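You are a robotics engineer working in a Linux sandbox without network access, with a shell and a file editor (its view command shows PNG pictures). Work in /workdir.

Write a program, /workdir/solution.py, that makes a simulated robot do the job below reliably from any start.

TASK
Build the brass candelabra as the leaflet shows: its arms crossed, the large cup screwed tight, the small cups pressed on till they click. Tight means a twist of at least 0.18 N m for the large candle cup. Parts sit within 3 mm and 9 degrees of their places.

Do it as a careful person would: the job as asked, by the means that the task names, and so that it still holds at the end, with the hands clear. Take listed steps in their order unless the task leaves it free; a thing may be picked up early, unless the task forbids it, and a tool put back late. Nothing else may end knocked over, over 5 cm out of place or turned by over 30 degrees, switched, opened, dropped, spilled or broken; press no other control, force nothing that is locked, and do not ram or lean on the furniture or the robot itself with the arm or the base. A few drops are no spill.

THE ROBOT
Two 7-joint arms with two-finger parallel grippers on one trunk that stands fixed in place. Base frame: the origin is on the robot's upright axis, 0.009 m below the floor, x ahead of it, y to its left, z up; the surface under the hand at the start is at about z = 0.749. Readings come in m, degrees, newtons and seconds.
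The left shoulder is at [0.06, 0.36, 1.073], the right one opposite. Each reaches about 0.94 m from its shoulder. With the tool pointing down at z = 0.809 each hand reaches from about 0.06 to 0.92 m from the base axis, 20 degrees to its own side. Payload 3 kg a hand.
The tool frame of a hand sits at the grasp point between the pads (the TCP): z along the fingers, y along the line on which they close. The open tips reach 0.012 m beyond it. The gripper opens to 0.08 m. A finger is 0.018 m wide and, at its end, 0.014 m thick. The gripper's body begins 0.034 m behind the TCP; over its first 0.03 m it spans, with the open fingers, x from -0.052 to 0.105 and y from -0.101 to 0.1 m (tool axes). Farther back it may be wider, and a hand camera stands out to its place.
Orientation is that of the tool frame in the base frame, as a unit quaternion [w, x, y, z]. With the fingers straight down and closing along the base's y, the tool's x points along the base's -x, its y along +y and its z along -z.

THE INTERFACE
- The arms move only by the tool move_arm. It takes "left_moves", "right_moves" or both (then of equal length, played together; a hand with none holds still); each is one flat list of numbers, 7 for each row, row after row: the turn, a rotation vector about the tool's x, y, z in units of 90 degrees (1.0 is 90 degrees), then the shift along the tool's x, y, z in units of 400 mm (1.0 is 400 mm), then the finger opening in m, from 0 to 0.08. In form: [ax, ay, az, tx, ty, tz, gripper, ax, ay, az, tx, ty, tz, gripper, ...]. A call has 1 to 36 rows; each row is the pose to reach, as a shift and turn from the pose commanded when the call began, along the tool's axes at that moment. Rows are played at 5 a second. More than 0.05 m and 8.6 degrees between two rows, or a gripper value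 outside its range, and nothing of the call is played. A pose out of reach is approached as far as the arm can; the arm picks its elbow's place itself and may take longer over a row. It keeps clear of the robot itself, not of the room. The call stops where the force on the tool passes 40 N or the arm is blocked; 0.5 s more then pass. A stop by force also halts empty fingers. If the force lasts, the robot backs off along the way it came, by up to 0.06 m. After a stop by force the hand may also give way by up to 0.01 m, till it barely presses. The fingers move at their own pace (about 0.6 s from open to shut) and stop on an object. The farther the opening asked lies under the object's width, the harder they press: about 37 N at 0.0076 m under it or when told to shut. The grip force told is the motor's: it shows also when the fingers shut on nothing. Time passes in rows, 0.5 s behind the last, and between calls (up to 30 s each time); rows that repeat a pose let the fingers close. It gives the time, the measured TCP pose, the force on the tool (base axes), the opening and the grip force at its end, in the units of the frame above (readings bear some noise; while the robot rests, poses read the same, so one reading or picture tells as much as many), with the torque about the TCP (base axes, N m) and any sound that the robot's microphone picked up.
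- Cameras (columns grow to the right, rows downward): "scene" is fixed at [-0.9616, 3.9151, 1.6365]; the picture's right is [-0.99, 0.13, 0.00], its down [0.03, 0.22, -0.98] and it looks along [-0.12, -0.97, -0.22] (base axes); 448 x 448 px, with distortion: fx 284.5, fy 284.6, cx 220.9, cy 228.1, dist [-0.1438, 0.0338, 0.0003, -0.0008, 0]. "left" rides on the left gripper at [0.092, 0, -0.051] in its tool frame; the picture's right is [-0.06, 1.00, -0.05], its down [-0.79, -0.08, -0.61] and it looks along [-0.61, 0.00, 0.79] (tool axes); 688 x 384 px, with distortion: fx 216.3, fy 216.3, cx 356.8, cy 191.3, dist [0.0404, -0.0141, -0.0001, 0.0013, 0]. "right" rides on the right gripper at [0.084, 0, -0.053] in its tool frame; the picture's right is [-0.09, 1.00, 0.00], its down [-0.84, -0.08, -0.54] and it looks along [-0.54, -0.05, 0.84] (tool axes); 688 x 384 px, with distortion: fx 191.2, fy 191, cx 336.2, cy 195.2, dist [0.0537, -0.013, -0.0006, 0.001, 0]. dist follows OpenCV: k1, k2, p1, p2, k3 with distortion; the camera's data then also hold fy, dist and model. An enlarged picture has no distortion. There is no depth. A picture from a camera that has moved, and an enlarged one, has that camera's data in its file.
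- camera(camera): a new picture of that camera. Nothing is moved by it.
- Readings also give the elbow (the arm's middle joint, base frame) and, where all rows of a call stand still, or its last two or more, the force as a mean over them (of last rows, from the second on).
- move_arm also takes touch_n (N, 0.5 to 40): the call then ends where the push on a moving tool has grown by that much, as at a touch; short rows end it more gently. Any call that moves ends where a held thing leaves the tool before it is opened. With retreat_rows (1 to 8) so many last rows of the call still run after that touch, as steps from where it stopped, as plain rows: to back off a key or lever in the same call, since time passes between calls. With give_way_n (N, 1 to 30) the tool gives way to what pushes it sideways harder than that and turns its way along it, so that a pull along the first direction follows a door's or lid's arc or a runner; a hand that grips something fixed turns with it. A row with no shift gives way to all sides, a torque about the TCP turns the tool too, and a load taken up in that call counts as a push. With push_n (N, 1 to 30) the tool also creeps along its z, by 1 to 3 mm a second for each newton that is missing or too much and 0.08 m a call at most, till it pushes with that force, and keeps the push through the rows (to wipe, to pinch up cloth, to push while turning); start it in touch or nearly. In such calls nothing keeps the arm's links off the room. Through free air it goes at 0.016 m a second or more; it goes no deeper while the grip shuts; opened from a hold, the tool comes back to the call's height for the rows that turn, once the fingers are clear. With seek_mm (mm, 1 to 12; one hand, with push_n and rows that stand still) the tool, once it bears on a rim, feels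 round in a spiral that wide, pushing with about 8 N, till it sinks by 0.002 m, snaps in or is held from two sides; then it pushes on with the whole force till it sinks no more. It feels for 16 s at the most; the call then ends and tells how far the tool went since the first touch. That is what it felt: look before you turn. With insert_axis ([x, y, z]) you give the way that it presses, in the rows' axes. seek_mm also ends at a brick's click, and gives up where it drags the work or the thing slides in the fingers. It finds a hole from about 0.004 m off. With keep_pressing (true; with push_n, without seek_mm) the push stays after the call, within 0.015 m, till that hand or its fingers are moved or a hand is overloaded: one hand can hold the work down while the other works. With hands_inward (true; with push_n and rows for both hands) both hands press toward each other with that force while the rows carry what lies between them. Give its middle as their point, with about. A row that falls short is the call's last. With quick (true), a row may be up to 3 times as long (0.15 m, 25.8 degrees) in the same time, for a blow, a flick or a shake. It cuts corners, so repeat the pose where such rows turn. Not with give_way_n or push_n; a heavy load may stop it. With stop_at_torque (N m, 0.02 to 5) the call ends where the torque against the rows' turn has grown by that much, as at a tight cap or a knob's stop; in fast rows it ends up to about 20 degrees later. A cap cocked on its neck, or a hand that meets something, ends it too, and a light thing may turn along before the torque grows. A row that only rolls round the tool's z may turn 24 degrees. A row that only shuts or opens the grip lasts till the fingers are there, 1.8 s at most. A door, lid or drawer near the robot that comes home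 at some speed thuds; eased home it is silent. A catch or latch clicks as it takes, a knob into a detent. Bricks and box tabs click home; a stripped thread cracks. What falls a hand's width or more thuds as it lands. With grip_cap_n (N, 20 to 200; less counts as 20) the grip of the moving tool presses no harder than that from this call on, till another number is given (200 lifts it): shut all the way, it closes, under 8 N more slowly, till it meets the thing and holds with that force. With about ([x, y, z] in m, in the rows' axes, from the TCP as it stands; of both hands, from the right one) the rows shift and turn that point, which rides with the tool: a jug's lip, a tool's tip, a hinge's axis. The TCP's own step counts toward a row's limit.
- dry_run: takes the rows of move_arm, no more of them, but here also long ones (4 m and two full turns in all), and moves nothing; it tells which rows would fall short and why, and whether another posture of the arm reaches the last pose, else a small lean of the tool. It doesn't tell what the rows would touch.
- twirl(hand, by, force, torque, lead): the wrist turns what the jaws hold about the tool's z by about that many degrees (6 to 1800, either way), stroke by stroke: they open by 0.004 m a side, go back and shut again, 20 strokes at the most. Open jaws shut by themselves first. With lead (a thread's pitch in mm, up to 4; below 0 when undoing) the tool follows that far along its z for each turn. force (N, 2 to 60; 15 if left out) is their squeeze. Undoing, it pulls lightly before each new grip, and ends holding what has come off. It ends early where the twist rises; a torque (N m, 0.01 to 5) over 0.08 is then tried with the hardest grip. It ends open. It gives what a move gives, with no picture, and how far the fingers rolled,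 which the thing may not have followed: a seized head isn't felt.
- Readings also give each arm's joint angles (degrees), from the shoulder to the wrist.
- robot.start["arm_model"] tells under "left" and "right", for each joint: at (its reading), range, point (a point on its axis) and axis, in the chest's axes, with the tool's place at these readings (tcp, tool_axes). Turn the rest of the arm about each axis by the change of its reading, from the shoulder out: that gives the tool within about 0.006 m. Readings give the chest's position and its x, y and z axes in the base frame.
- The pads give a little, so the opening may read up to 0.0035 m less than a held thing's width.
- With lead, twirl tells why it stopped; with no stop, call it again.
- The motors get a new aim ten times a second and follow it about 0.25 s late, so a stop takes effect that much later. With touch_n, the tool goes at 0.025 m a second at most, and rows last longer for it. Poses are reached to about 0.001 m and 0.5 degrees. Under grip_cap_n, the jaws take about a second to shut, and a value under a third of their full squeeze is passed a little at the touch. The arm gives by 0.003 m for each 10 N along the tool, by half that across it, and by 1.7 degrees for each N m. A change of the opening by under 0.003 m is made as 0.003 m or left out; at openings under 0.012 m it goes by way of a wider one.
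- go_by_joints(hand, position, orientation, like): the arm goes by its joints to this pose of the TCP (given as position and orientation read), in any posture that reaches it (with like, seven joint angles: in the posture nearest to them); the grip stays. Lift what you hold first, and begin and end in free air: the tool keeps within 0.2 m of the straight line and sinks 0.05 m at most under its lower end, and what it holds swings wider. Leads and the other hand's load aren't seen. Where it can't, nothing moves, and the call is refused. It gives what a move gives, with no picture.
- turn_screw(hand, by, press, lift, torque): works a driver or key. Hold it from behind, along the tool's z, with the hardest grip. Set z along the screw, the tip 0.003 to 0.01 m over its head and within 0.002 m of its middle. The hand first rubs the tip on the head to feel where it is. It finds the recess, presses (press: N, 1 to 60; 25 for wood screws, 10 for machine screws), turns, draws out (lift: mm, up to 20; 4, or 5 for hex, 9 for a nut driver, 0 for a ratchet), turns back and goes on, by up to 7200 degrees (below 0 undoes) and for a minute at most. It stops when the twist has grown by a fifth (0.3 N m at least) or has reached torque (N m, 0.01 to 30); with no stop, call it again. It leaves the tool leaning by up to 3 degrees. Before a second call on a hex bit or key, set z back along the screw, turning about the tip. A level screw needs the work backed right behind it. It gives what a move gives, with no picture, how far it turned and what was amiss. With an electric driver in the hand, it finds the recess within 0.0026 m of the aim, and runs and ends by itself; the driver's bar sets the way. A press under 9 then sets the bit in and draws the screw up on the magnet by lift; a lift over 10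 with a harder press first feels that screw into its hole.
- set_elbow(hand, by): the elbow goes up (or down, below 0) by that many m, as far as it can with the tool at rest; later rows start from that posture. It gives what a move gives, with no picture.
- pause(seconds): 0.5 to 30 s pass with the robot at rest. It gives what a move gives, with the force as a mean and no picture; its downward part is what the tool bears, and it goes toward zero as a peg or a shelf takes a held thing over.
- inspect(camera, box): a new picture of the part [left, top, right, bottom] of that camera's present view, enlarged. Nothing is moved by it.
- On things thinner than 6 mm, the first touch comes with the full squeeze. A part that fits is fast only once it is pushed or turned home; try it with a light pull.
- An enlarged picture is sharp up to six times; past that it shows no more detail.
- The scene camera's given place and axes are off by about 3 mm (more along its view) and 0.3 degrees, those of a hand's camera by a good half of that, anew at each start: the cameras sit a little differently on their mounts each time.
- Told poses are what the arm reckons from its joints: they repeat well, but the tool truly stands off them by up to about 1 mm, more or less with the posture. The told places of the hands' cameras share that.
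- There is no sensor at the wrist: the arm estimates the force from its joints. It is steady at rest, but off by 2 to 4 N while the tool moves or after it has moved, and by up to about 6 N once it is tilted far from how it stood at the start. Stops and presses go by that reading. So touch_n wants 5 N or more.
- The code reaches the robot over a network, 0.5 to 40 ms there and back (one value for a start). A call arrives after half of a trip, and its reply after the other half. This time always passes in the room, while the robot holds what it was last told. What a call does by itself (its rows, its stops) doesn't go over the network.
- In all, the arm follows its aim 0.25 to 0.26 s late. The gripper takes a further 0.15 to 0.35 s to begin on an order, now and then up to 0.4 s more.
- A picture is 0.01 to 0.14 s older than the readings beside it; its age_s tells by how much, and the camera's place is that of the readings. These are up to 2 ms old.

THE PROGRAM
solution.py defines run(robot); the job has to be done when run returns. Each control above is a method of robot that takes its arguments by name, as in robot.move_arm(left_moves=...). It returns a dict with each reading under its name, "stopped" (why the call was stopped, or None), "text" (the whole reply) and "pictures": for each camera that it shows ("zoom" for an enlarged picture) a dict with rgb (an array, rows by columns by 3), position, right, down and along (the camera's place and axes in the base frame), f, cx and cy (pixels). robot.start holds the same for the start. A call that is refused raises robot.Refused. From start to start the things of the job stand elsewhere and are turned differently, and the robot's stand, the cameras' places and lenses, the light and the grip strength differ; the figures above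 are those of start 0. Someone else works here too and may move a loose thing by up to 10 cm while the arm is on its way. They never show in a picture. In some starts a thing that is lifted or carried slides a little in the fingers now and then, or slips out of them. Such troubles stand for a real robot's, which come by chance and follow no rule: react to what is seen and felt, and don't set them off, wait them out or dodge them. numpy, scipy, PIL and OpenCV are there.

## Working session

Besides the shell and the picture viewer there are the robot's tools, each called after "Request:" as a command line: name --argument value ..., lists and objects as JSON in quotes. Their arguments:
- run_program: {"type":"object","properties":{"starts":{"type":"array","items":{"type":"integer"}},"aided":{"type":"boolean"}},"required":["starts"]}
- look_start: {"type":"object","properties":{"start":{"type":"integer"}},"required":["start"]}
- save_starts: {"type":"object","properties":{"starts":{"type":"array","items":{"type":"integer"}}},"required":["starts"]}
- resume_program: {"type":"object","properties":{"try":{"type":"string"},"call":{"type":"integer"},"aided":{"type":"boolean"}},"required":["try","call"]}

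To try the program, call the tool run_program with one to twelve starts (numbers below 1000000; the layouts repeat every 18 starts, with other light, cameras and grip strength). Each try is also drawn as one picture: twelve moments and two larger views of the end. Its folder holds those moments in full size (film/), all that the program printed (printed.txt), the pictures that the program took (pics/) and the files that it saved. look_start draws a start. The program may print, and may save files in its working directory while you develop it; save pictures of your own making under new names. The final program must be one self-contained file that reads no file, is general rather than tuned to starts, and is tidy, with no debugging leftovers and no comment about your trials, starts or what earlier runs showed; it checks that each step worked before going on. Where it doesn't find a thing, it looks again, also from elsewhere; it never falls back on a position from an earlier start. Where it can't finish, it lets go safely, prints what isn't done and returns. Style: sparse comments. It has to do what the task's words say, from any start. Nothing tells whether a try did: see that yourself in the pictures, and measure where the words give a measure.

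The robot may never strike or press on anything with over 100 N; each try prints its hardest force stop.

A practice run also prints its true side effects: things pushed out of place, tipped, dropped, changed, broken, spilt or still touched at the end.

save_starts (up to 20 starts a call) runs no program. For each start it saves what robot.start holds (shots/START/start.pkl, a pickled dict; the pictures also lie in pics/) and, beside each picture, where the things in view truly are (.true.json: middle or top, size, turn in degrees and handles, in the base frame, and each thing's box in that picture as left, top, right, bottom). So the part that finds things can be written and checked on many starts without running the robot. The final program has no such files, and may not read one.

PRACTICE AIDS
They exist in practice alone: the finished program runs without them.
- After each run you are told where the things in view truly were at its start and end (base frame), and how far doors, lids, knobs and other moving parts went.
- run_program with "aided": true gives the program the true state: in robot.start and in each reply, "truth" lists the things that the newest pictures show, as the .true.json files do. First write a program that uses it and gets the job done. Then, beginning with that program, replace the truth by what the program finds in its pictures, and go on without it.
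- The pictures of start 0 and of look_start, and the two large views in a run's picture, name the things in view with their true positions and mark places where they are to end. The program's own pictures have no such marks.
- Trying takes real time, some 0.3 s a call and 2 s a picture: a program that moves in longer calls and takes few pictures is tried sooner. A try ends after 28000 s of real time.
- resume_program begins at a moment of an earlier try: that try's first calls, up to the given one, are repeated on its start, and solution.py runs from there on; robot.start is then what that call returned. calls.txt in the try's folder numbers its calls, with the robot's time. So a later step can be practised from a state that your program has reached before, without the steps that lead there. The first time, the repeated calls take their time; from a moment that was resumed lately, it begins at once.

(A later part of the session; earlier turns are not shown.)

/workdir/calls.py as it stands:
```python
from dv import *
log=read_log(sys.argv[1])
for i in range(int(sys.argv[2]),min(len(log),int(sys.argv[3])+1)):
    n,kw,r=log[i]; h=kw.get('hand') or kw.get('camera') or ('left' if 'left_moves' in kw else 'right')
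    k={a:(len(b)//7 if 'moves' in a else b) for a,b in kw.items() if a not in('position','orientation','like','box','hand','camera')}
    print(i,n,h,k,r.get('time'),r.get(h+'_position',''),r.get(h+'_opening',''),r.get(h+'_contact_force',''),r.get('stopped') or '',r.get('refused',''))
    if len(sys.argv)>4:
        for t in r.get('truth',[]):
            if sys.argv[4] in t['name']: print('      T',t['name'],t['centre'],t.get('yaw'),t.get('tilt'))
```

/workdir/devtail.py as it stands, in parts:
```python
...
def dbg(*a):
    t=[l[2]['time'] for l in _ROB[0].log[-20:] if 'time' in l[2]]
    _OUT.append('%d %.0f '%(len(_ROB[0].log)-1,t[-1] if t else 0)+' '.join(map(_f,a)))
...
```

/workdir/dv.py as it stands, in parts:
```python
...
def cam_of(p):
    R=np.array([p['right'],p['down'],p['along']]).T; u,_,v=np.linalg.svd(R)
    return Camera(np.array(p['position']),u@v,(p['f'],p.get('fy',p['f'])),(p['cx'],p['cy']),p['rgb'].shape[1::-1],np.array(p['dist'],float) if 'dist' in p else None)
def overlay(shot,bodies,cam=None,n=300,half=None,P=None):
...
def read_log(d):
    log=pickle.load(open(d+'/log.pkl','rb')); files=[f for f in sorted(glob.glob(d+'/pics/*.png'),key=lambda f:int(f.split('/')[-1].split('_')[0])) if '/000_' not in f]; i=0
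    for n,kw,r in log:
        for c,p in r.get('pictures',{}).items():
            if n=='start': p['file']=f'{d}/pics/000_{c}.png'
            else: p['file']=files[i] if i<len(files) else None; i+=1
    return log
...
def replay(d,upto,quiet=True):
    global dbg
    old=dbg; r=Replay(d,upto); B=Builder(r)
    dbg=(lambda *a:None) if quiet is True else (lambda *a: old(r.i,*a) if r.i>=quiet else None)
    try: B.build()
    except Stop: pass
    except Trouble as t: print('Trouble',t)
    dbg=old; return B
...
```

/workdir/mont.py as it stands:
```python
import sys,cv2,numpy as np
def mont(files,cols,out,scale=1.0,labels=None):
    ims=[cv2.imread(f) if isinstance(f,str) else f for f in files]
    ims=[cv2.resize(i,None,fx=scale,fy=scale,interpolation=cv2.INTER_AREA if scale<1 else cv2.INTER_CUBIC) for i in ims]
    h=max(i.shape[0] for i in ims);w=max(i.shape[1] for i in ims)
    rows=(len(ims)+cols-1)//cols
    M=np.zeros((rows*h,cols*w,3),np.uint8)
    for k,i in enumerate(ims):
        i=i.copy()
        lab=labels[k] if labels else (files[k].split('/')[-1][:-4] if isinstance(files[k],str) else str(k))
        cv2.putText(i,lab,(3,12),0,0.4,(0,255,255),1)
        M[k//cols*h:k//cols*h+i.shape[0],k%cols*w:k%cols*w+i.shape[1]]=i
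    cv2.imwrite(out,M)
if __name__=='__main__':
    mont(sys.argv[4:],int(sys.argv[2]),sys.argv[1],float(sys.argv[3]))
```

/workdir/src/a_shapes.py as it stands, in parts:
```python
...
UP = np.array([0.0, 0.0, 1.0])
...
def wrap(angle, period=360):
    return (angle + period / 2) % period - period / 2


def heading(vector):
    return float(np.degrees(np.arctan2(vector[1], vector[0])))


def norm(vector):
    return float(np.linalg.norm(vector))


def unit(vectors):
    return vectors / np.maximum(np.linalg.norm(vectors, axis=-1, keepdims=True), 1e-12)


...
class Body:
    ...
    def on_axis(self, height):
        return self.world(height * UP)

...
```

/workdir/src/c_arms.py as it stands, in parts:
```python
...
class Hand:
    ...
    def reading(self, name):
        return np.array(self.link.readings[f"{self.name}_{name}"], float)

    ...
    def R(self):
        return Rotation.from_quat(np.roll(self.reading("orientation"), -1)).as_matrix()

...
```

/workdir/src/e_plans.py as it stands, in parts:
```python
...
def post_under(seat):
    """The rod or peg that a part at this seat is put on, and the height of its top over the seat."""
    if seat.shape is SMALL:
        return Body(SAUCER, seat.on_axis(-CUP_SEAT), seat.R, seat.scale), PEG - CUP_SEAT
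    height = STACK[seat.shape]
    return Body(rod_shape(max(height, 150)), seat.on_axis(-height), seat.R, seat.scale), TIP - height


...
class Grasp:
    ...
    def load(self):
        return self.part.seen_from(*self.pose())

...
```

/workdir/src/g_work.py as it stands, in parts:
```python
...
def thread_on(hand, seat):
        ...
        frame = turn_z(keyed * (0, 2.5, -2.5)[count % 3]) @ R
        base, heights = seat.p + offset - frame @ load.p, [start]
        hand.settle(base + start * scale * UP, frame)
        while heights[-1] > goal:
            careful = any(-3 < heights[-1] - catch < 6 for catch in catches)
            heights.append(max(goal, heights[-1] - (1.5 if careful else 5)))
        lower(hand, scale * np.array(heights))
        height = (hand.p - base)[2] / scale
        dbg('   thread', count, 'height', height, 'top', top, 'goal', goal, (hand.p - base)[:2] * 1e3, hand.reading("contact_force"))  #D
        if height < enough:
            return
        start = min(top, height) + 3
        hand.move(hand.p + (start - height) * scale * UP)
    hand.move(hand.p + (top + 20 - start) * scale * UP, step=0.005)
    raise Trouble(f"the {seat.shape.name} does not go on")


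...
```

Request:
run_program --starts '[0,6,12,9]' --aided true

```text
start 0: the program ran to its end; ended at 1038 s after 629 calls; force stops 0; side effects: none; picture: runs/014_start0/film.png
truly, at the start (base frame, m): tall stem piece middle [0.795, 0.15, 0.781], turned -1.0 degrees; copper-banded stem ball middle [0.494, -0.164, 0.762], turned 162.0 degrees; long candelabra arm middle [0.736, -0.415, 0.768], turned 101.0 degrees; short stem spool middle [0.548, -0.29, 0.764], turned -101.0 degrees; short candelabra arm middle [0.746, 0.342, 0.768], turned -109.0 degrees; drip pan middle [0.55, 0.057, 0.757], turned -128.0 degrees; large candle cup middle [0.63, -0.119, 0.765], turned -10.0 degrees; small candle cup middle [0.484, 0.09, 0.762], turned -128.0 degrees; small candle cup middle [0.715, -0.226, 0.762], turned 44.0 degrees; small candle cup middle [0.505, -0.025, 0.762], turned -104.0 degrees; small candle cup middle [0.807, 0.093, 0.762], turned 118.0 degrees; candelabra foot middle [0.66, -0.011, 0.857], turned -87.0 degrees; candelabra leaflet middle [0.953, -0.398, 0.878], turned -108.0 degrees
truly, at the end (base frame, m): tall stem piece middle [0.66, -0.011, 0.814], turned -131.0 degrees; copper-banded stem ball middle [0.66, -0.011, 0.858], turned -167.0 degrees; long candelabra arm middle [0.66, -0.01, 0.889], turned 93.0 degrees; short stem spool middle [0.66, -0.01, 0.904], turned -83.0 degrees; small candle cup middle [0.665, -0.11, 0.916], turned -46.0 degrees
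['433 733 TROUBLE the small cup is not as it seemed']

start 6: the program ran to its end; ended at 775 s after 509 calls; force stops 0; side effects: none; picture: runs/014_start6/film.png
truly, at the start (base frame, m): tall stem piece middle [0.878, 0.005, 0.76], turned 42.0 degrees; copper-banded stem ball middle [0.659, -0.165, 0.742], turned 45.0 degrees; long candelabra arm middle [0.678, -0.28, 0.748], turned -113.0 degrees; short stem spool middle [0.478, -0.273, 0.744], turned 128.0 degrees; short candelabra arm middle [0.774, 0.367, 0.748], turned 27.0 degrees; drip pan middle [0.852, 0.14, 0.738], turned 173.0 degrees; large candle cup middle [0.718, 0.209, 0.745], turned -84.0 degrees; small candle cup middle [0.556, 0.168, 0.745], turned 105.0 degrees; small candle cup middle [0.592, 0.216, 0.745], turned -84.0 degrees; small candle cup middle [0.489, -0.119, 0.745], turned -95.0 degrees; small candle cup middle [0.536, -0.135, 0.745], turned -147.0 degrees; candelabra leaflet middle [0.866, -0.267, 0.86], turned -83.0 degrees; candelabra foot middle [0.635, 0.067, 0.83], turned -99.0 degrees
truly, at the end (base frame, m): tall stem piece middle [0.621, -0.071, 0.79], turned 147.0 degrees; copper-banded stem ball middle [0.621, -0.07, 0.831], turned -7.0 degrees; long candelabra arm middle [0.621, -0.07, 0.859], turned -101.0 degrees; short stem spool middle [0.622, -0.07, 0.873], turned 133.0 degrees; short candelabra arm middle [0.621, -0.07, 0.903], turned -9.0 degrees; drip pan middle [0.621, -0.07, 0.91], turned 164.0 degrees; large candle cup middle [0.621, -0.07, 0.936], turned 80.0 degrees; small candle cup middle [0.684, -0.08, 0.927], turned 140.0 degrees; small candle cup middle [0.559, -0.06, 0.927], turned -78.0 degrees; small candle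 cup middle [0.603, -0.159, 0.883], turned -60.0 degrees; small candle cup middle [0.639, 0.019, 0.883], turned 83.0 degrees
[]

start 12: the program ran to its end; ended at 719 s after 444 calls; force stops 0; side effects: none; picture: runs/014_start12/film.png
truly, at the start (base frame, m): tall stem piece middle [0.547, 0.229, 0.769], turned 69.0 degrees; copper-banded stem ball middle [0.342, 0.316, 0.751], turned -146.0 degrees; long candelabra arm middle [0.41, 0.484, 0.757], turned -177.0 degrees; short stem spool middle [0.44, -0.233, 0.753], turned 101.0 degrees; short candelabra arm middle [0.39, -0.058, 0.757], turned -145.0 degrees; drip pan middle [0.493, 0.308, 0.746], turned 61.0 degrees; large candle cup middle [0.338, 0.016, 0.753], turned -40.0 degrees; small candle cup middle [0.354, 0.371, 0.754], turned -107.0 degrees; small candle cup middle [0.634, 0.381, 0.754], turned 131.0 degrees; small candle cup middle [0.371, -0.137, 0.754], turned 42.0 degrees; small candle cup middle [0.55, -0.217, 0.754], turned -67.0 degrees; candelabra leaflet middle [0.745, -0.129, 0.871], turned -83.0 degrees; candelabra foot middle [0.472, 0.098, 0.843], turned -130.0 degrees
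truly, at the end (base frame, m): tall stem piece middle [0.472, 0.098, 0.802], turned 31.0 degrees; copper-banded stem ball middle [0.472, 0.098, 0.844], turned -96.0 degrees; long candelabra arm middle [0.472, 0.099, 0.874], turned 50.0 degrees; short stem spool middle [0.472, 0.099, 0.889], turned 135.0 degrees; short candelabra arm middle [0.472, 0.098, 0.921], turned -40.0 degrees; drip pan middle [0.472, 0.099, 0.929], turned 35.0 degrees; large candle cup middle [0.472, 0.099, 0.956], turned -162.0 degrees; small candle cup middle [0.534, 0.173, 0.901], turned 33.0 degrees; small candle cup middle [0.523, 0.055, 0.947], turned 92.0 degrees; small candle cup middle [0.409, 0.025, 0.901], turned 138.0 degrees; small candle cup middle [0.42, 0.142, 0.947], turned -32.0 degrees
[]

start 9: the program ran to its end; ended at 701 s after 462 calls; force stops 0; side effects: none; picture: runs/014_start9/film.png
truly, at the start (base frame, m): tall stem piece middle [0.48, 0.023, 0.771], turned 114.0 degrees; copper-banded stem ball middle [0.432, -0.093, 0.753], turned -176.0 degrees; long candelabra arm middle [0.552, -0.069, 0.758], turned 93.0 degrees; short stem spool middle [0.633, -0.244, 0.755], turned 13.0 degrees; short candelabra arm middle [0.666, 0.435, 0.758], turned -159.0 degrees; drip pan middle [0.629, 0.296, 0.747], turned -100.0 degrees; large candle cup middle [0.525, 0.235, 0.755], turned 78.0 degrees; small candle cup middle [0.888, 0.15, 0.756], turned 175.0 degrees; small candle cup middle [0.654, 0.231, 0.756], turned -153.0 degrees; small candle cup middle [0.672, -0.184, 0.756], turned 119.0 degrees; candelabra leaflet middle [0.852, -0.141, 0.877], turned -95.0 degrees; candelabra foot middle [0.656, 0.087, 0.846], turned -92.0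 degrees
truly, at the end (base frame, m): tall stem piece middle [0.657, 0.088, 0.804], turned 67.0 degrees; copper-banded stem ball middle [0.657, 0.087, 0.847], turned -71.0 degrees; long candelabra arm middle [0.656, 0.087, 0.877], turned 88.0 degrees; small candle cup middle [0.66, 0.184, 0.903], turned 36.0 degrees; small candle cup middle [0.652, -0.01, 0.903], turned 99.0 degrees
['140 190 TROUBLE the stem ball is not as it seemed']
```

```bash
cd /workdir && mkdir -p bak && cp -r src bak/src_014 && cat > stats.py <<'E'
import sys,re,pickle,glob,numpy as np
num=lambda s:[float(x) for x in re.findall(r'-?\d+\.?\d*(?:e-?\d+)?',s)]
for d in sorted([g for a in sys.argv[1:] for g in glob.glob(f'runs/{a}*')],key=lambda d:num(d)):
    L=open(d+'/dbg.txt').read().split('\n'); log=pickle.load(open(d+'/log.pkl','rb'))
    def rows(w): return [num(l.split(w,1)[1]) for l in L if re.match(r'\d+ \d+ +'+w,l)]
    T={t['name']:t for l in log[:60] for t in l[2].get('truth',[])}
    out=[d[5:]]
    f=rows('foot ')
    if 'candelabra foot' in T and len(f)>1:
        t=T['candelabra foot']; s=(t['foot_top_z'][1]-t['foot_top_z'][0])/.206
        out.append('dz %+.1f %+.1f ds %+.1f %+.1f yaw %+.1f %+.1f s %.2f'%(*[(r[2]-t['foot_top_z'][0])*1e3 for r in f[:2]],*[(r[4]/s-1)*100 for r in f[:2]],*[(r[3]-t['yaw']+45)%90-45 for r in f[:2]],s))
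    elif len(f)>1: out.append('R-L dz %+.1f ds %+.1f yaw %+.1f'%((f[0][2]-f[1][2])*1e3,(f[0][4]/f[1][4]-1)*100,(f[0][3]-f[1][3]+45)%90-45))
    m=lambda v:'%.2f'%min(v) if v else '-'
    out.append('min fit %s load %s sight %s seen %s'%(m([r[3] for r in rows('fit ') if r[3]>.42]),m([r[6] for r in rows('load ')]),m([r[3] for r in rows('sight ')]),m([r[6] for r in rows('seen ')])))
    th=[int(r[0]) for r in rows('thread ')]; out.append('thr '+''.join('%x'%min(a,15) for a,b in zip(th,th[1:]+[0]) if b==0))
    pr=[int(r[0]) for r in rows('press ')]; out.append('press '+','.join(str(a) for a,b in zip(pr,pr[1:]+[0]) if b<a))
    out.append('slid '+str([(int(l.split()[0]),round(np.linalg.norm(r[:3])),round(r[4])) for l in L if ' load ' in l for r in [num(l.split('load')[1])] if len(r)>5 and (np.linalg.norm(r[:3])>3 or abs(r[4])>5)]))
    out.append(str([l[:60] for l in L if re.match(r'\d+ [a-z_]+ \[',l) and 'snap' not in l]))
    print(' | '.join(out))
E
python stats.py 014; awk '$1>425 && $1<480' runs/014_start0/dbg.txt | cut -c1-140;  grep -h "route\|gone" runs/014*/dbg.txt | head -30
```

```text
014_start0 | dz +1.2 +1.2 ds -0.3 -0.5 yaw +0.5 -0.1 s 1.05 | min fit 0.43 load 0.62 sight 0.49 seen 0.67 | thr 00000130000 | press 19,23,23,23 | slid [] | []
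014_start6 | dz +0.9 +0.5 ds -0.0 +0.2 yaw +1.7 -1.0 s 0.96 | min fit 0.64 load 0.66 sight 0.50 seen 0.64 | thr 00030000000 | press 23,19,19,27 | slid [] | []
014_start9 | dz +0.3 +1.5 ds -0.2 -0.7 yaw +1.1 -0.3 s 1.02 | min fit 0.65 load 0.64 sight 0.53 seen 0.71 | thr 00001000020 | press 19,23,23,19 | slid [(303, 2, 5)] | []
014_start12 | dz -0.4 +0.2 ds +0.5 -0.1 yaw -1.0 -0.9 s 1.02 | min fit 0.67 load 0.69 sight 0.56 seen 0.73 | thr 00000020010 | press 23,19,23,23 | slid [] | []
426 716    load [0.16 0.24 0.27] [1.78 0.09 -0.00] 0.7487 0 0
427 720    set 10 -0.9005 71.14 [-3.30 0.70 3.20]
429 723 MOUNT small cup inf
429 723 shift 0.7356
429 723 pick small cup left [0.7003 0.2705 0.7639] 75 yaw 90 tilt -20
433 733    fit [-5.22 5.10 -0.09] 0.4183 -0.7398
433 733 TROUBLE the small cup is not as it seemed
433 733 MOUNT small cup inf
433 733 shift 1.149
433 733 pick small cup right [0.7131 -0.2249 0.7640] 90 yaw 90 tilt -30
440 749    fit [2.35 -2.12 -0.99] 0.7086 -1.424
442 752    fit [-0.31 -0.32 -0.02] 0.6757 -1.731
444 756    grip 0.0263 0.02714 [-0.45 0.72 0.64]
448 763    load [0.1391 -0.0481 0.7306] [0.14 2.58 -0.00] 0.9303 0 0
449 768    set 52 0.287 6.275 [2.60 -0.30 -0.20]
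451 770 MOUNT small cup 0.4158
451 770 pick small cup right [0.6007 -0.2310 0.7659] 0 yaw 180 tilt 0
457 776    fit [0.49 -1.13 -0.27] 0.795 -0.2717
459 780    fit [0.15 -0.02 -0.32] 0.7493 -0.5873
461 783    grip 0.0252 0.02714 [-0.37 -0.18 0.03]
468 790    load [-0.00 0.19 0.46] [0.26 0.01 -0.00] 0.7225 0 0
468 790    sight [-0.05 -0.84 -0.38] 0.7282
473 796    thread 0 height 1.172 top 8 goal -1 [0.22 0.03] [1.50 -0.70 -1.90]
474 797    press 14 [0.5915 -0.0158 0.9754] [-2.50 -3.40 13.70]
475 799    press 19 [0.5910 -0.0160 0.9743] [-4.70 -5.10 18.50]
478 803    seen [-0.25 -0.05 0.12] [0.04 -0.07 -0.00] 0.7797
478 803 MOUNT small cup inf
478 803 shift 1.17
478 803 pick small cup right [0.4833 0.0900 0.7640] 90 yaw 270 tilt 52
475 move_arm ['heard: snap']
272 384       route 4 0.02 [0.02 0.02] 104
489 820       route 3 0.008 [0.02 0.02] 321
535 896       route 3 0.02 [0.02 0.02] 136
556 934       route 4 0.02 [0.02 0.02] 120
608 1010       route 4 0.02 [0.02 0.02] 134
84 108       route 4 0.02 [0.02 0.03] 117
113 153       route 3 0.02 [0.03 0.04] 101
199 267       route 4 0.02 [0.01 0.04] 117
354 596       route 3 0.02 [0.03 0.02] 112
458 699       route 3 0.02 [0.01 0.01] 67
488 741       route 4 0.02 [0.02 0.02] 170
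108 143       route 3 0.02 [0.04 0.05] 156
256 337       route 4 0.02 [0.02 0.02] 107
299 408       route 3 0.02 [0.03 0.03] 100
```

Request:
run_program --starts '[1,2,4,5,7,15]' --aided true

```text
start 1: the program ran to its end; ended at 957 s after 587 calls; force stops 0; side effects: none; picture: runs/015_start1/film.png
truly, at the start (base frame, m): tall stem piece middle [0.372, 0.004, 0.779], turned -30.0 degrees; copper-banded stem ball middle [0.485, 0.152, 0.76], turned 23.0 degrees; long candelabra arm middle [0.465, 0.269, 0.766], turned 14.0 degrees; short candelabra arm middle [0.486, -0.402, 0.766], turned 176.0 degrees; large candle cup middle [0.618, 0.12, 0.763], turned 151.0 degrees; small candle cup middle [0.421, -0.194, 0.761], turned -176.0 degrees; small candle cup middle [0.429, -0.276, 0.761], turned -89.0 degrees; small candle cup middle [0.502, -0.213, 0.761], turned 138.0 degrees; small candle cup middle [0.427, -0.09, 0.761], turned 57.0 degrees; candelabra foot middle [0.565, 0.014, 0.854], turned -125.0 degrees; candelabra leaflet middle [0.769, -0.273, 0.876], turned -95.0 degrees
truly, at the end (base frame, m): tall stem piece middle [0.566, 0.014, 0.811], turned -79.0 degrees; copper-banded stem ball middle [0.565, 0.013, 0.855], turned -148.0 degrees; long candelabra arm middle [0.565, 0.013, 0.885], turned 54.0 degrees; small candle cup middle [0.622, 0.093, 0.911], turned 159.0 degrees; small candle cup middle [0.508, -0.066, 0.911], turned -111.0 degrees
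['103 144 TROUBLE the small cup slipped out of the fingers', '124 174 TROUBLE the tall stem piece slipped out of the fingers', '164 231 TROUBLE the stem ball slipped out of the fingers', '179 248 TROUBLE the stem ball slipped out of the fingers', '537 881 TROUBLE the small cup is not as it seemed']

start 2: the program ran to its end; ended at 961 s after 587 calls; force stops 0; side effects: none; picture: runs/015_start2/film.png
truly, at the start (base frame, m): tall stem piece middle [0.597, 0.115, 0.769], turned -110.0 degrees; copper-banded stem ball middle [0.498, 0.038, 0.751], turned 111.0 degrees; long candelabra arm middle [0.577, 0.322, 0.757], turned -81.0 degrees; short stem spool middle [0.73, 0.273, 0.753], turned -110.0 degrees; short candelabra arm middle [0.662, -0.099, 0.756], turned -89.0 degrees; drip pan middle [0.819, 0.178, 0.746], turned -90.0 degrees; large candle cup middle [0.553, -0.239, 0.753], turned 121.0 degrees; small candle cup middle [0.643, -0.225, 0.751], turned -117.0 degrees; small candle cup middle [0.466, 0.145, 0.751], turned 40.0 degrees; small candle cup middle [0.719, 0.17, 0.751], turned -49.0 degrees; small candle cup middle [0.466, -0.075, 0.751], turned 26.0 degrees; candelabra foot middle [0.694, 0.068, 0.84], turned -106.0 degrees; candelabra leaflet middle [0.871, -0.235, 0.863], turned -108.0 degrees
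truly, at the end (base frame, m): tall stem piece middle [0.695, 0.069, 0.8], turned -114.0 degrees; copper-banded stem ball middle [0.695, 0.068, 0.841], turned 76.0 degrees; long candelabra arm middle [0.695, 0.068, 0.87], turned -113.0 degrees; short stem spool middle [0.695, 0.068, 0.884], turned -130.0 degrees; short candelabra arm middle [0.695, 0.068, 0.915], turned 159.0 degrees; small candle cup middle [0.659, -0.017, 0.895], turned 109.0 degrees; small candle cup middle [0.731, 0.154, 0.895], turned -136.0 degrees; small candle cup middle [0.755, 0.046, 0.94], turned -17.0 degrees
['99 135 TROUBLE the short arm is not as it seemed', '480 800 TROUBLE the saucer is not where it was']

start 4: the program ran to its end; ended at 896 s after 563 calls; force stops 0; side effects: none; picture: runs/015_start4/film.png
truly, at the start (base frame, m): tall stem piece middle [0.573, -0.065, 0.764], turned -75.0 degrees; copper-banded stem ball middle [0.509, -0.038, 0.746], turned -162.0 degrees; long candelabra arm middle [0.593, -0.315, 0.751], turned 106.0 degrees; short stem spool middle [0.551, 0.072, 0.748], turned 116.0 degrees; short candelabra arm middle [0.593, 0.264, 0.751], turned 125.0 degrees; drip pan middle [0.474, 0.326, 0.74], turned -18.0 degrees; large candle cup middle [0.577, -0.164, 0.748], turned -23.0 degrees; small candle cup middle [0.65, -0.075, 0.746], turned 109.0 degrees; small candle cup middle [0.501, -0.304, 0.746], turned 121.0 degrees; small candle cup middle [0.43, -0.035, 0.746], turned -56.0 degrees; small candle cup middle [0.644, -0.149, 0.746], turned -8.0 degrees; candelabra foot middle [0.648, 0.054, 0.838], turned -63.0 degrees
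truly, at the end (base frame, m): tall stem piece middle [0.648, 0.054, 0.796], turned 57.0 degrees; copper-banded stem ball middle [0.649, 0.054, 0.839], turned -163.0 degrees; long candelabra arm middle [0.649, 0.054, 0.868], turned 122.0 degrees; small candle cup middle [0.699, -0.028, 0.894], turned -57.0 degrees; small candle cup middle [0.598, 0.136, 0.894], turned -104.0 degrees
['406 661 TROUBLE the small cup is not as it seemed']

start 5: the program ran to its end; ended at 871 s after 540 calls; force stops 0; side effects: none; picture: runs/015_start5/film.png
truly, at the start (base frame, m): tall stem piece middle [0.482, -0.005, 0.773], turned -48.0 degrees; copper-banded stem ball middle [0.616, -0.402, 0.756], turned 91.0 degrees; long candelabra arm middle [0.508, 0.33, 0.762], turned 119.0 degrees; short stem spool middle [0.555, -0.073, 0.758], turned 51.0 degrees; short candelabra arm middle [0.483, -0.176, 0.762], turned 1.0 degrees; drip pan middle [0.829, 0.101, 0.752], turned -170.0 degrees; large candle cup middle [0.678, -0.174, 0.759], turned -107.0 degrees; small candle cup middle [0.76, 0.133, 0.757], turned -157.0 degrees; small candle cup middle [0.666, 0.184, 0.757], turned -14.0 degrees; small candle cup middle [0.507, 0.173, 0.757], turned 45.0 degrees; small candle cup middle [0.655, -0.039, 0.757], turned 19.0 degrees; candelabra foot middle [0.668, 0.081, 0.84], turned -139.0 degrees
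truly, at the end (base frame, m): tall stem piece middle [0.669, 0.082, 0.802], turned -69.0 degrees; copper-banded stem ball middle [0.668, 0.081, 0.841], turned -171.0 degrees; long candelabra arm middle [0.668, 0.081, 0.869], turned 129.0 degrees; small candle cup middle [0.723, 0.013, 0.892], turned 113.0 degrees
[]

start 7: the program ran to its end; ended at 829 s after 603 calls; force stops 0; side effects: none; picture: runs/015_start7/film.png
truly, at the start (base frame, m): tall stem piece middle [0.39, 0.434, 0.772], turned 51.0 degrees; copper-banded stem ball middle [0.37, 0.105, 0.755], turned -147.0 degrees; long candelabra arm middle [0.524, 0.508, 0.76], turned 86.0 degrees; short stem spool middle [0.396, -0.022, 0.757], turned -111.0 degrees; short candelabra arm middle [0.477, -0.123, 0.76], turned 34.0 degrees; drip pan middle [0.401, 0.276, 0.75], turned 165.0 degrees; large candle cup middle [0.338, 0.268, 0.757], turned -161.0 degrees; small candle cup middle [0.55, 0.346, 0.758], turned 64.0 degrees; small candle cup middle [0.348, 0.358, 0.758], turned 105.0 degrees; small candle cup middle [0.628, 0.023, 0.758], turned 34.0 degrees; small candle cup middle [0.644, 0.294, 0.758], turned -146.0 degrees; candelabra foot middle [0.554, 0.228, 0.841], turned -95.0 degrees; candelabra leaflet middle [0.803, 0.013, 0.873], turned -88.0 degrees
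truly, at the end (base frame, m): tall stem piece middle [0.553, 0.229, 0.802], turned 12.0 degrees; copper-banded stem ball middle [0.552, 0.229, 0.842], turned -129.0 degrees; long candelabra arm middle [0.553, 0.229, 0.87], turned 81.0 degrees; short candelabra arm middle [0.553, 0.229, 0.913], turned 171.0 degrees; drip pan middle [0.552, 0.229, 0.92], turned -39.0 degrees; large candle cup middle [0.553, 0.229, 0.945], turned 41.0 degrees; small candle cup middle [0.491, 0.239, 0.937], turned 72.0 degrees; small candle cup middle [0.614, 0.219, 0.937], turned 37.0 degrees; small candle cup middle [0.539, 0.14, 0.894], turned 118.0 degrees; small candle cup middle [0.566, 0.318, 0.894], turned 117.0 degrees
[]

start 15: the program ran to its end; ended at 688 s after 435 calls; force stops 0; side effects: none; picture: runs/015_start15/film.png
truly, at the start (base frame, m): tall stem piece middle [0.755, 0.198, 0.762], turned 79.0 degrees; copper-banded stem ball middle [0.623, 0.23, 0.745], turned -23.0 degrees; long candelabra arm middle [0.451, -0.122, 0.75], turned -7.0 degrees; short stem spool middle [0.568, -0.067, 0.747], turned -9.0 degrees; short candelabra arm middle [0.361, 0.082, 0.75], turned -87.0 degrees; drip pan middle [0.738, 0.273, 0.74], turned 116.0 degrees; large candle cup middle [0.56, 0.187, 0.747], turned 162.0 degrees; small candle cup middle [0.603, -0.272, 0.748], turned 137.0 degrees; small candle cup middle [0.385, -0.235, 0.748], turned 59.0 degrees; small candle cup middle [0.517, -0.011, 0.748], turned -21.0 degrees; small candle cup middle [0.44, 0.288, 0.748], turned -42.0 degrees; candelabra foot middle [0.604, 0.086, 0.833], turned -58.0 degrees; candelabra leaflet middle [0.779, -0.157, 0.856], turned -95.0 degrees
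truly, at the end (base frame, m): tall stem piece middle [0.605, 0.087, 0.793], turned -56.0 degrees; copper-banded stem ball middle [0.604, 0.086, 0.834], turned -108.0 degrees; long candelabra arm middle [0.605, 0.087, 0.863], turned -60.0 degrees; short stem spool middle [0.605, 0.087, 0.877], turned -5.0 degrees; short candelabra arm middle [0.605, 0.087, 0.908], turned -148.0 degrees; large candle cup middle [0.604, 0.087, 0.941], turned 103.0 degrees; small candle cup middle [0.558, 0.167, 0.888], turned 106.0 degrees; small candle cup middle [0.651, 0.007, 0.888], turned 56.0 degrees
['82 102 TROUBLE the large cup is not as it seemed']
```

```bash
cd /workdir; python stats.py 015; awk '$1>85 && $1<200' runs/015_start1/dbg.txt | grep -v ' fit \|MOUNT' | cut -c1-140; python calls.py runs/015_start1 100 103;python calls.py runs/015_start1 121 124 tall; python calls.py runs/015_start1 160 164 ball;  python calls.py runs/015_start1 176 179 ball; awk '$1>470 && $1<500' runs/015_start2/dbg.txt | cut -c1-140
```

```text
015_start1 | dz -0.3 -0.4 ds +0.4 +0.5 yaw +0.2 +0.3 s 1.02 | min fit 0.48 load 0.73 sight 0.55 seen 0.71 | thr 00000000010 | press 23,23,19,23 | slid [(277, 4, 0)] | ["102 go_by_joints ['stopped (right hand): the held thing left", "122 move_arm ['stopped in row 4 (left hand): the held thing ", "163 go_by_joints ['heard: thud', 'stopped (left hand): the h", "178 go_by_joints ['stopped (left hand): the held thing left "]
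015_start2 | dz +2.9 +0.6 ds -0.8 +0.0 yaw +0.3 +0.2 s 0.98 | min fit 0.47 load 0.69 sight 0.60 seen 0.73 | thr 00200020000 | press 19,23,19,23 | slid [(118, 4, 0)] | []
015_start4 | dz -2.1 -1.1 ds +0.9 -0.4 yaw +1.3 +1.6 s 1.01 | min fit 0.55 load 0.63 sight 0.44 seen 0.69 | thr 01105000000 | press 19,27,23,23 | slid [] | []
015_start5 | dz -1.7 +0.2 ds +0.4 -0.2 yaw -0.6 -0.4 s 0.93 | min fit 0.50 load 0.61 sight 0.53 seen 0.65 | thr 00010000000 | press 19,19,19 | slid [] | []
015_start7 | dz +3.0 +0.7 ds -0.9 -0.4 yaw -2.9 -0.4 s 0.95 | min fit 0.66 load 0.69 sight 0.50 seen 0.65 | thr 0f020260010 | press 19,23,23,27 | slid [] | []
015_start15 | dz +2.5 +1.4 ds -0.7 -0.5 yaw +0.6 +2.4 s 0.98 | min fit 0.64 load 0.76 sight 0.63 seen 0.69 | thr 00200030000 | press 23,19,23,23 | slid [] | []
86 113    set -35 0.1622 1.236 [-6.00 1.20 2.80]
88 116 shift 6.919
88 116 pick small cup right [0.4273 -0.0898 0.7613] 90 yaw 90 tilt 0
100 139    grip 0.0255 0.02674 [0.32 1.04 -0.04]
103 144 TROUBLE the small cup slipped out of the fingers
109 150   see [0.4409 -0.1089 0.7627] [('small cup', 0, 0.83), ('stem spool', 0, 0.38)]
109 150 pick tall stem piece left [0.3720 0.0045 0.7785] 0 yaw 315 tilt 45
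121 170    grip 0.0264 0.02674 [0.32 -0.01 -0.02]
124 174 TROUBLE the tall stem piece slipped out of the fingers
128 177   see [0.3649 0.0000 0.7627] [('tall stem piece', 0, 0.58), ('tall stem piece', 180, 0.24)]
128 177 pick tall stem piece left [0.3724 0.0046 0.7785] 0 yaw 315 tilt 45
137 189    grip 0.0264 0.02674 [-0.48 0.03 -0.47]
144 195    load [-0.8060 0.5958 0.7590] [-0.39 -0.43 0.00] 0.8378 0 0
144 195    sight [0.0301 0.2039 0.7746] 0.5685
147 205    thread 0 height 48.16 top 174 goal 48 [0.66 -0.56] [-2.60 -1.90 -4.00]
150 208    seen [0.51 -0.32 -0.17] [-0.11 -0.02 -0.00] 0.7227
150 208 pick stem ball left [0.4850 0.1525 0.7600] 0 yaw 15 tilt 45
151 210       route 4 0.02 [0.03 0.05] 110
161 225    grip 0.036 0.03703 [0.10 0.08 -0.52]
162 227       route 3 0.02 [0.02 0.02] 68
164 231 TROUBLE the stem ball slipped out of the fingers
168 234   see [0.5334 0.1422 0.7627] [('stem ball', 0, 0.56), ('tall stem piece', 0, 0.39)]
168 234 pick stem ball left [0.5337 0.1423 0.7600] 0 yaw 45 tilt 45
176 244    grip 0.0357 0.03703 [-0.40 0.12 0.40]
179 248 TROUBLE the stem ball slipped out of the fingers
183 251   see [0.5760 0.1429 0.7627] [('stem ball', 0, 0.6), ('tall stem piece', 0, 0.37)]
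183 251 pick stem ball right [0.5760 0.1432 0.7600] 0 yaw 135 tilt 45
196 273    grip 0.0366 0.03703 [0.38 -0.21 -0.17]
197 274       route 3 0.02 [0.02 0.01] 75
102 go_by_joints ['stopped (right hand): the held thing left the tool; the commanded pose is now the measured one']
122 move_arm ['stopped in row 4 (left hand): the held thing left the tool; the commanded pose is now the measured one']
163 go_by_joints ['heard: thud', 'stopped (left hand): the held thing left the tool; the commanded pose is now the measured one']
178 go_by_joints ['stopped (left hand): the held thing left the tool; the commanded pose is now the measured one']
100 move_arm right {'right_moves': 2} 139.1 [0.4333, -0.0932, 0.7637] 0.0255 [0.6, 1.5, 1.5]  
101 move_arm right {'right_moves': 4} 140.4 [0.4328, -0.0936, 0.7935] 0.0255 [0.5, 1.4, -0.7]  
102 go_by_joints right {} 142.3 [0.4699, -0.1425, 0.8043] 0.0 [0.9, -0.3, -0.8] stopped (right hand): the held thing left the tool; the commanded pose is now the measured one 
103 move_arm right {'right_moves': 2} 143.8 [0.4691, -0.1407, 0.8043] 0.03 [-0.3, 0.7, 0.2]  
121 move_arm left {'left_moves': 2} 169.6 [0.374, 0.0028, 0.807] 0.0264 [-1.8, 0.0, -3.3]  
      T tall stem piece [0.372, 0.004, 0.779] -30.0 0
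122 move_arm left {'left_moves': 4} 170.9 [0.3737, 0.0031, 0.8371] 0.0135 [-3.9, 0.8, -2.2] stopped in row 4 (left hand): the held thing left the tool; the commanded pose is now the measured one 
      T tall stem piece [0.372, 0.004, 0.779] -31.0 0
123 go_by_joints left {} 172.2 [0.3983, -0.0401, 0.9481] 0.0 [-3.1, -0.2, -1.4]  
      T tall stem piece [0.372, 0.004, 0.779] -31.0 0
124 move_arm left {'left_moves': 2} 173.6 [0.3983, -0.0401, 0.948] 0.03 [-2.9, -0.3, -1.3]  
      T tall stem piece [0.372, 0.004, 0.779] -31.0 0
160 move_arm left {'left_moves': 7, 'touch_n': 8} 224.0 [0.4872, 0.1537, 0.7642] 0.051 [-1.3, 1.1, -0.5]  
      T copper-banded stem ball [0.485, 0.152, 0.76] 23.0 0
161 move_arm left {'left_moves': 2} 225.3 [0.4871, 0.1536, 0.7642] 0.036 [-1.5, 1.6, -0.3]  
      T copper-banded stem ball [0.485, 0.153, 0.76] 22.0 0
162 move_arm left {'left_moves': 4} 226.7 [0.4867, 0.1545, 0.7936] 0.036 [-2.4, 1.2, -3.7]  
      T copper-banded stem ball [0.484, 0.154, 0.79] 22.0 0
163 go_by_joints left {} 229.1 [0.5332, 0.1428, 0.9311] 0.0 [-3.2, 0.7, 0.5] stopped (left hand): the held thing left the tool; the commanded pose is now the measured one 
      T copper-banded stem ball [0.533, 0.142, 0.76] 15.0 0
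164 move_arm left {'left_moves': 2} 230.6 [0.5335, 0.1424, 0.9258] 0.03 [-2.2, 1.5, -0.2]  
      T copper-banded stem ball [0.533, 0.142, 0.76] 15.0 0
176 move_arm left {'left_moves': 2} 243.9 [0.5346, 0.1438, 0.765] 0.0357 [-3.9, 1.8, -0.2]  
      T copper-banded stem ball [0.533, 0.142, 0.76] 14.0 0
177 move_arm left {'left_moves': 4} 245.3 [0.534, 0.1446, 0.7949] 0.0357 [-2.2, 1.5, -4.5]  
      T copper-banded stem ball [0.533, 0.143, 0.79] 14.0 0
178 go_by_joints left {} 246.7 [0.5835, 0.1443, 0.867] 0.0 [-3.5, 1.3, -1.4] stopped (left hand): the held thing left the tool; the commanded pose is now the measured one 
      T copper-banded stem ball [0.576, 0.143, 0.76] 7.0 0
179 move_arm left {'left_moves': 2} 248.0 [0.5827, 0.1445, 0.8661] 0.03 [-2.5, 2.3, -2.3]  
      T copper-banded stem ball [0.576, 0.143, 0.76] 7.0 0
471 789    fit [-0.26 0.23 -0.31] 0.8467 -1.348
473 793    grip 0.0242 0.02539 [0.21 0.15 -0.46]
480 800    load [0.04 -0.08 0.14] [-0.22 -0.19 -0.00] 0.8264 0 0
480 800    sight [-6.69 2.82 -0.67] 0.8023
480 800 TROUBLE the saucer is not where it was
483 803    load [0.04 -0.47 0.08] [0.01 0.13 0.00] 0.7912 0 0
484 806    set 0 -1.377 0.136 [0.00 -0.60 1.90]
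```

```bash
cd /workdir && grep -A32 "MOUNT stem ball" runs/015_start7/dbg.txt | grep -v " fit\|route" | cut -c1-110 | head -30; for r in 015_start7 015_start4 015_start15 015_start2 014_start6 014_start0; do echo $r; awk '/ pick /{p=$4" "$5" "$6" "$7" t"$NF} / sight /{s=$0} / thread /{if($4==0)h=""; h=h" "$6; n=$4; l=$0} / seen /{if(n>1&&n<10){print p, "|", h; print "   ",s; print "   ",l; print "   ",$0}; n=0}' runs/$r/dbg.txt | cut -c1-120; done
```

```text
112 144 MOUNT stem ball 0.01681
112 144 pick stem ball left [0.3710 0.1055 0.7561] 0 yaw 315 tilt 45
116 148   gone ['long arm']
121 154    grip 0.0327 0.03386 [-0.56 -0.40 0.37]
128 160    load [0.04 -0.06 -0.82] [0.49 -0.13 -0.00] 0.8243 0 0
128 160    sight [0.21 0.53 -0.83] 0.5029
133 168    thread 0 height 83.41 top 114 goal 22 [-0.35 -0.34] [0.50 -2.50 -1.40]
139 172    thread 1 height 83.63 top 114 goal 22 [-0.80 0.32] [-0.80 -2.10 -1.80]
145 178    thread 2 height 72.57 top 114 goal 22 [0.30 -0.39] [0.60 -1.40 -0.20]
151 182    thread 3 height 71.72 top 114 goal 22 [-0.71 -0.49] [-3.80 -2.30 -0.50]
157 187    thread 4 height 72.57 top 114 goal 22 [-0.09 0.52] [-3.00 0.40 0.30]
163 192    thread 5 height 71.72 top 114 goal 22 [-0.99 -0.01] [-3.60 -1.00 -1.80]
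169 196    thread 6 height 69.59 top 114 goal 22 [0.20 0.14] [0.80 -2.90 -1.00]
175 201    thread 7 height 70.55 top 114 goal 22 [0.13 -0.58] [0.20 -2.60 -1.10]
181 205    thread 8 height 70.66 top 114 goal 22 [-0.83 0.91] [-4.40 -0.90 -0.50]
186 209    thread 9 height 64.7 top 114 goal 22 [-0.65 0.28] [-3.70 -1.70 -1.00]
192 214    thread 10 height 65.34 top 114 goal 22 [0.45 -0.25] [-0.50 -2.70 -0.50]
198 219    thread 11 height 57.89 top 114 goal 22 [-0.96 -0.34] [-2.10 -5.50 -2.00]
204 224    thread 12 height 49.71 top 114 goal 22 [0.17 1.17] [-3.00 1.10 0.60]
210 228    thread 13 height 50.56 top 114 goal 22 [-0.43 -0.09] [-3.50 -1.00 -2.20]
216 233    thread 14 height 49.29 top 114 goal 22 [0.74 0.12] [2.00 1.80 -1.50]
222 238    thread 15 height 22.7 top 114 goal 22 [-0.09 -0.72] [0.40 -5.30 2.10]
225 241    seen [-1.02 0.64 -0.83] [-0.06 0.04 -0.00] 0.7423
229 244   see [0.5234 0.5106 0.7598] [('long arm', 0, 0.74), ('short arm', 0, 0.27)]
230 244   see [0.3970 -0.0216 0.7598] [('stem spool', 0, 0.64), ('stem ball', 83, 0.28)]
230 244 MOUNT long arm 0.02264
230 244 pick long arm left [0.5241 0.5061 0.7618] 0 yaw 180 tilt 0
239 258    grip 0.0236 0.02257 [0.24 -0.09 -0.31]
246 265    load [0.24 -0.04 0.08] [0.45 -0.07 0.02] 0.8004 0 0
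015_start7
stem spool left [0.3973 t0 |  43.9 44.12 22.32
    269 293    sight [0.48 -0.65 -2.64] 0.6759
    283 308    thread 2 height 22.32 top 72 goal 22 [-0.39 -0.10] [-0.40 -1.20 -0.20]
    286 312    seen [-0.39 1.70 1.32] [0.01 0.03 0.00] 0.8061
drip pan right [0.4015 t0 |  24.89 25 0.5417
    329 370    sight [-0.58 0.31 -0.53] 0.6187
    345 386    thread 2 height 0.5417 top 26 goal 1 [-0.34 0.25] [-0.60 1.10 2.60]
    348 389    seen [0.05 -0.09 -0.56] [-0.01 -0.11 0.00] 0.7498
large cup left [0.3815 t0 |  10.69 12.28 11.01 11.75 11.22 11.75 5.053
    402 471    sight [0.19 0.31 -1.70] 0.6164
    439 504    thread 6 height 5.053 top 12 goal 3 [-0.28 1.15] [-1.20 0.80 -0.20]
    442 507    seen [-0.65 1.63 1.76] [-0.30 -0.11 -0.00] 0.7289
015_start4
short arm left [0.5915 t0 |  12.98 14.16 13.86 13.07 12.88 5.016
    237 305    sight [-0.23 0.49 -1.32] 0.6339
    268 335    thread 5 height 5.016 top 44 goal 6 [0.05 0.29] [-0.80 1.60 0.60]
    271 338    seen [-0.70 0.02 -0.94] [0.30 0.16 -2.66] 0.7753
015_start15
long arm left [0.4508 t0 |  88.88 89.39 49.89
    151 194    sight [0.79 0.05 -2.16] 0.6597
    168 213    thread 2 height 49.89 top 90 goal 50 [0.31 0.23] [1.10 -1.10 2.30]
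    171 216    seen [-0.8990 1.2093 1.1151] [-0.48 0.82 -2.75] 0.6861
large cup left [0.5810 t0 |  11.05 12.81 10.12 6.515
    280 366    sight [0.22 0.72 -1.15] 0.7145
    300 385    thread 3 height 6.515 top 12 goal 3 [-1.01 0.92] [-3.90 1.90 3.60]
    303 388    seen [-0.19 1.68 4.02] [-0.37 -0.09 0.00] 0.6856
015_start2
long arm left [0.5765 t0 |  60.13 61.46 50.19
    191 264    sight [0.16 -1.08 -0.85] 0.6495
    205 280    thread 2 height 50.19 top 90 goal 50 [0.21 0.08] [-2.10 -0.10 -1.20]
    208 283    seen [-0.09 0.59 -0.00] [0.02 0.14 -2.01] 0.7809
large cup right [0.5423 t0 |  11.35 12.07 5.823
    325 452    sight [0.80 1.12 -1.58] 0.6798
    342 469    thread 2 height 5.823 top 12 goal 3 [0.18 -0.39] [1.00 -0.50 0.20]
    345 472    seen [-0.30 -1.87 2.78] [0.20 -0.09 -0.00] 0.756
014_start6
stem spool left [0.4790 t0 |  42.62 43.56 42.62 19.66
    262 352    sight [0.99 -0.39 -1.95] 0.585
    285 376    thread 3 height 19.66 top 72 goal 20 [-0.07 0.63] [0.20 0.60 0.00]
    288 379    seen [0.5537 0.8219 0.8194] [-0.04 0.03 0.00] 0.7186
014_start0
large cup right [0.5233 t0 |  10.63 11.97 11.11 5.937
    310 428    sight [0.48 0.26 -0.75] 0.6866
    333 449    thread 3 height 5.937 top 12 goal 3 [0.30 -1.29] [-0.40 -2.90 -0.70]
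    336 452    seen [-0.41 -1.72 3.55] [0.20 -0.13 -0.00] 0.6668
```

```bash
cd /workdir && cat > t14.py <<'E'
import dv
from dv import *
D=[]
old_thread=dv.thread_on; old_locate=dv.locate; last={}
def loc(shots,body,*a,**k):
    if len(shots)==2 and body.shape.name in('rod','saucer'): last['s']=(shots,body)
    return old_locate(shots,body,*a,**k)
def th(hand,seat):
    i0=hand.link.robot.i
    old_thread(hand,seat); R=hand.R; A=np.array([np.cross(UP,R[:,1]),R[:,1],UP])
    e=A@(hand.p+R@hand.load.p-seat.p)*1e3; shots,post=last['s']
    tip=post.on_axis(post.shape.height); v=[s.camera.p-tip for s in shots]
    log=hand.link.robot.log; cams=[np.array(log[i][2]['pictures'].get('zoom',log[i][2]['pictures'].get(hand.name))['position']) for i in (i0-2,i0-1,i0)]
    d=A@(post_under(seat)[0].p-post.p)*1e3
    print('%-12s %-5s %-9s'%(run[5:],hand.name,seat.shape.name[:9]),'err',e[:2].round(1),'F',(A@hand.reading('contact_force'))[:2].round(0),'sight',d.round(1),'daz %3.0f del %3.0f'%(wrap(heading(v[0])-heading(v[1])),np.degrees(np.arcsin(unit(v[0])[2])-np.arcsin(unit(v[1])[2]))),'creep %.1f %.1f'%(norm(cams[1]-cams[0])*1e3,norm(cams[2]-cams[1])*1e3),flush=True)
dv.locate=loc; dv.thread_on=th
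for run in sys.argv[1:]: replay(run,10**6)
E
(python t14.py runs/015_start7 runs/014_start12 > /tmp/o1 &  python t14.py runs/015_start15 runs/015_start2 > /tmp/o2; wait); cat /tmp/o1 /tmp/o2
```

```text
Traceback (most recent call last):
  File "/workdir/t14.py", line 17, in <module>
    for run in sys.argv[1:]: replay(run,10**6)
                             ~~~~~~^^^^^^^^^^^
  File "/workdir/dv.py", line 78, in replay
    try: B.build()
         ~~~~~~~^^
  File "/tmp/all.py", line 1794, in build
    self.step()
    ~~~~~~~~~^^
  File "/tmp/all.py", line 1781, in step
    self.mount()
    ~~~~~~~~~~^^
  File "/tmp/all.py", line 1727, in mount
    thread_on(hand, seat)
    ~~~~~~~~~^^^^^^^^^^^^
  File "/workdir/t14.py", line 13, in th
    log=hand.link.robot.log; cams=[np.array(log[i][2]['pictures'].get('zoom',log[i][2]['pictures'].get(hand.name))['position']) for i in (i0-2,i0-1,i0)]
                                            ~~~~~~~~~~~~~~~~~~~~~~~~~~~~~~~~~~~~~~~~~~~~~~~~~~~~~~~~~~~~~~~~~~~~~~^^^^^^^^^^^^
TypeError: 'NoneType' object is not subscriptable
Traceback (most recent call last):
  File "/workdir/t14.py", line 17, in <module>
    for run in sys.argv[1:]: replay(run,10**6)
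                             ~~~~~~^^^^^^^^^^^
  File "/workdir/dv.py", line 78, in replay
    try: B.build()
         ~~~~~~~^^
  File "/tmp/all.py", line 1794, in build
    self.step()
    ~~~~~~~~~^^
  File "/tmp/all.py", line 1781, in step
    self.mount()
    ~~~~~~~~~~^^
  File "/tmp/all.py", line 1727, in mount
    thread_on(hand, seat)
    ~~~~~~~~~^^^^^^^^^^^^
  File "/workdir/t14.py", line 13, in th
    log=hand.link.robot.log; cams=[np.array(log[i][2]['pictures'].get('zoom',log[i][2]['pictures'].get(hand.name))['position']) for i in (i0-2,i0-1,i0)]
                                            ~~~~~~~~~~~~~~~~~~~~~~~~~~~~~~~~~~~~~~~~~~~~~~~~~~~~~~~~~~~~~~~~~~~~~~^^^^^^^^^^^^
TypeError: 'NoneType' object is not subscriptable
```

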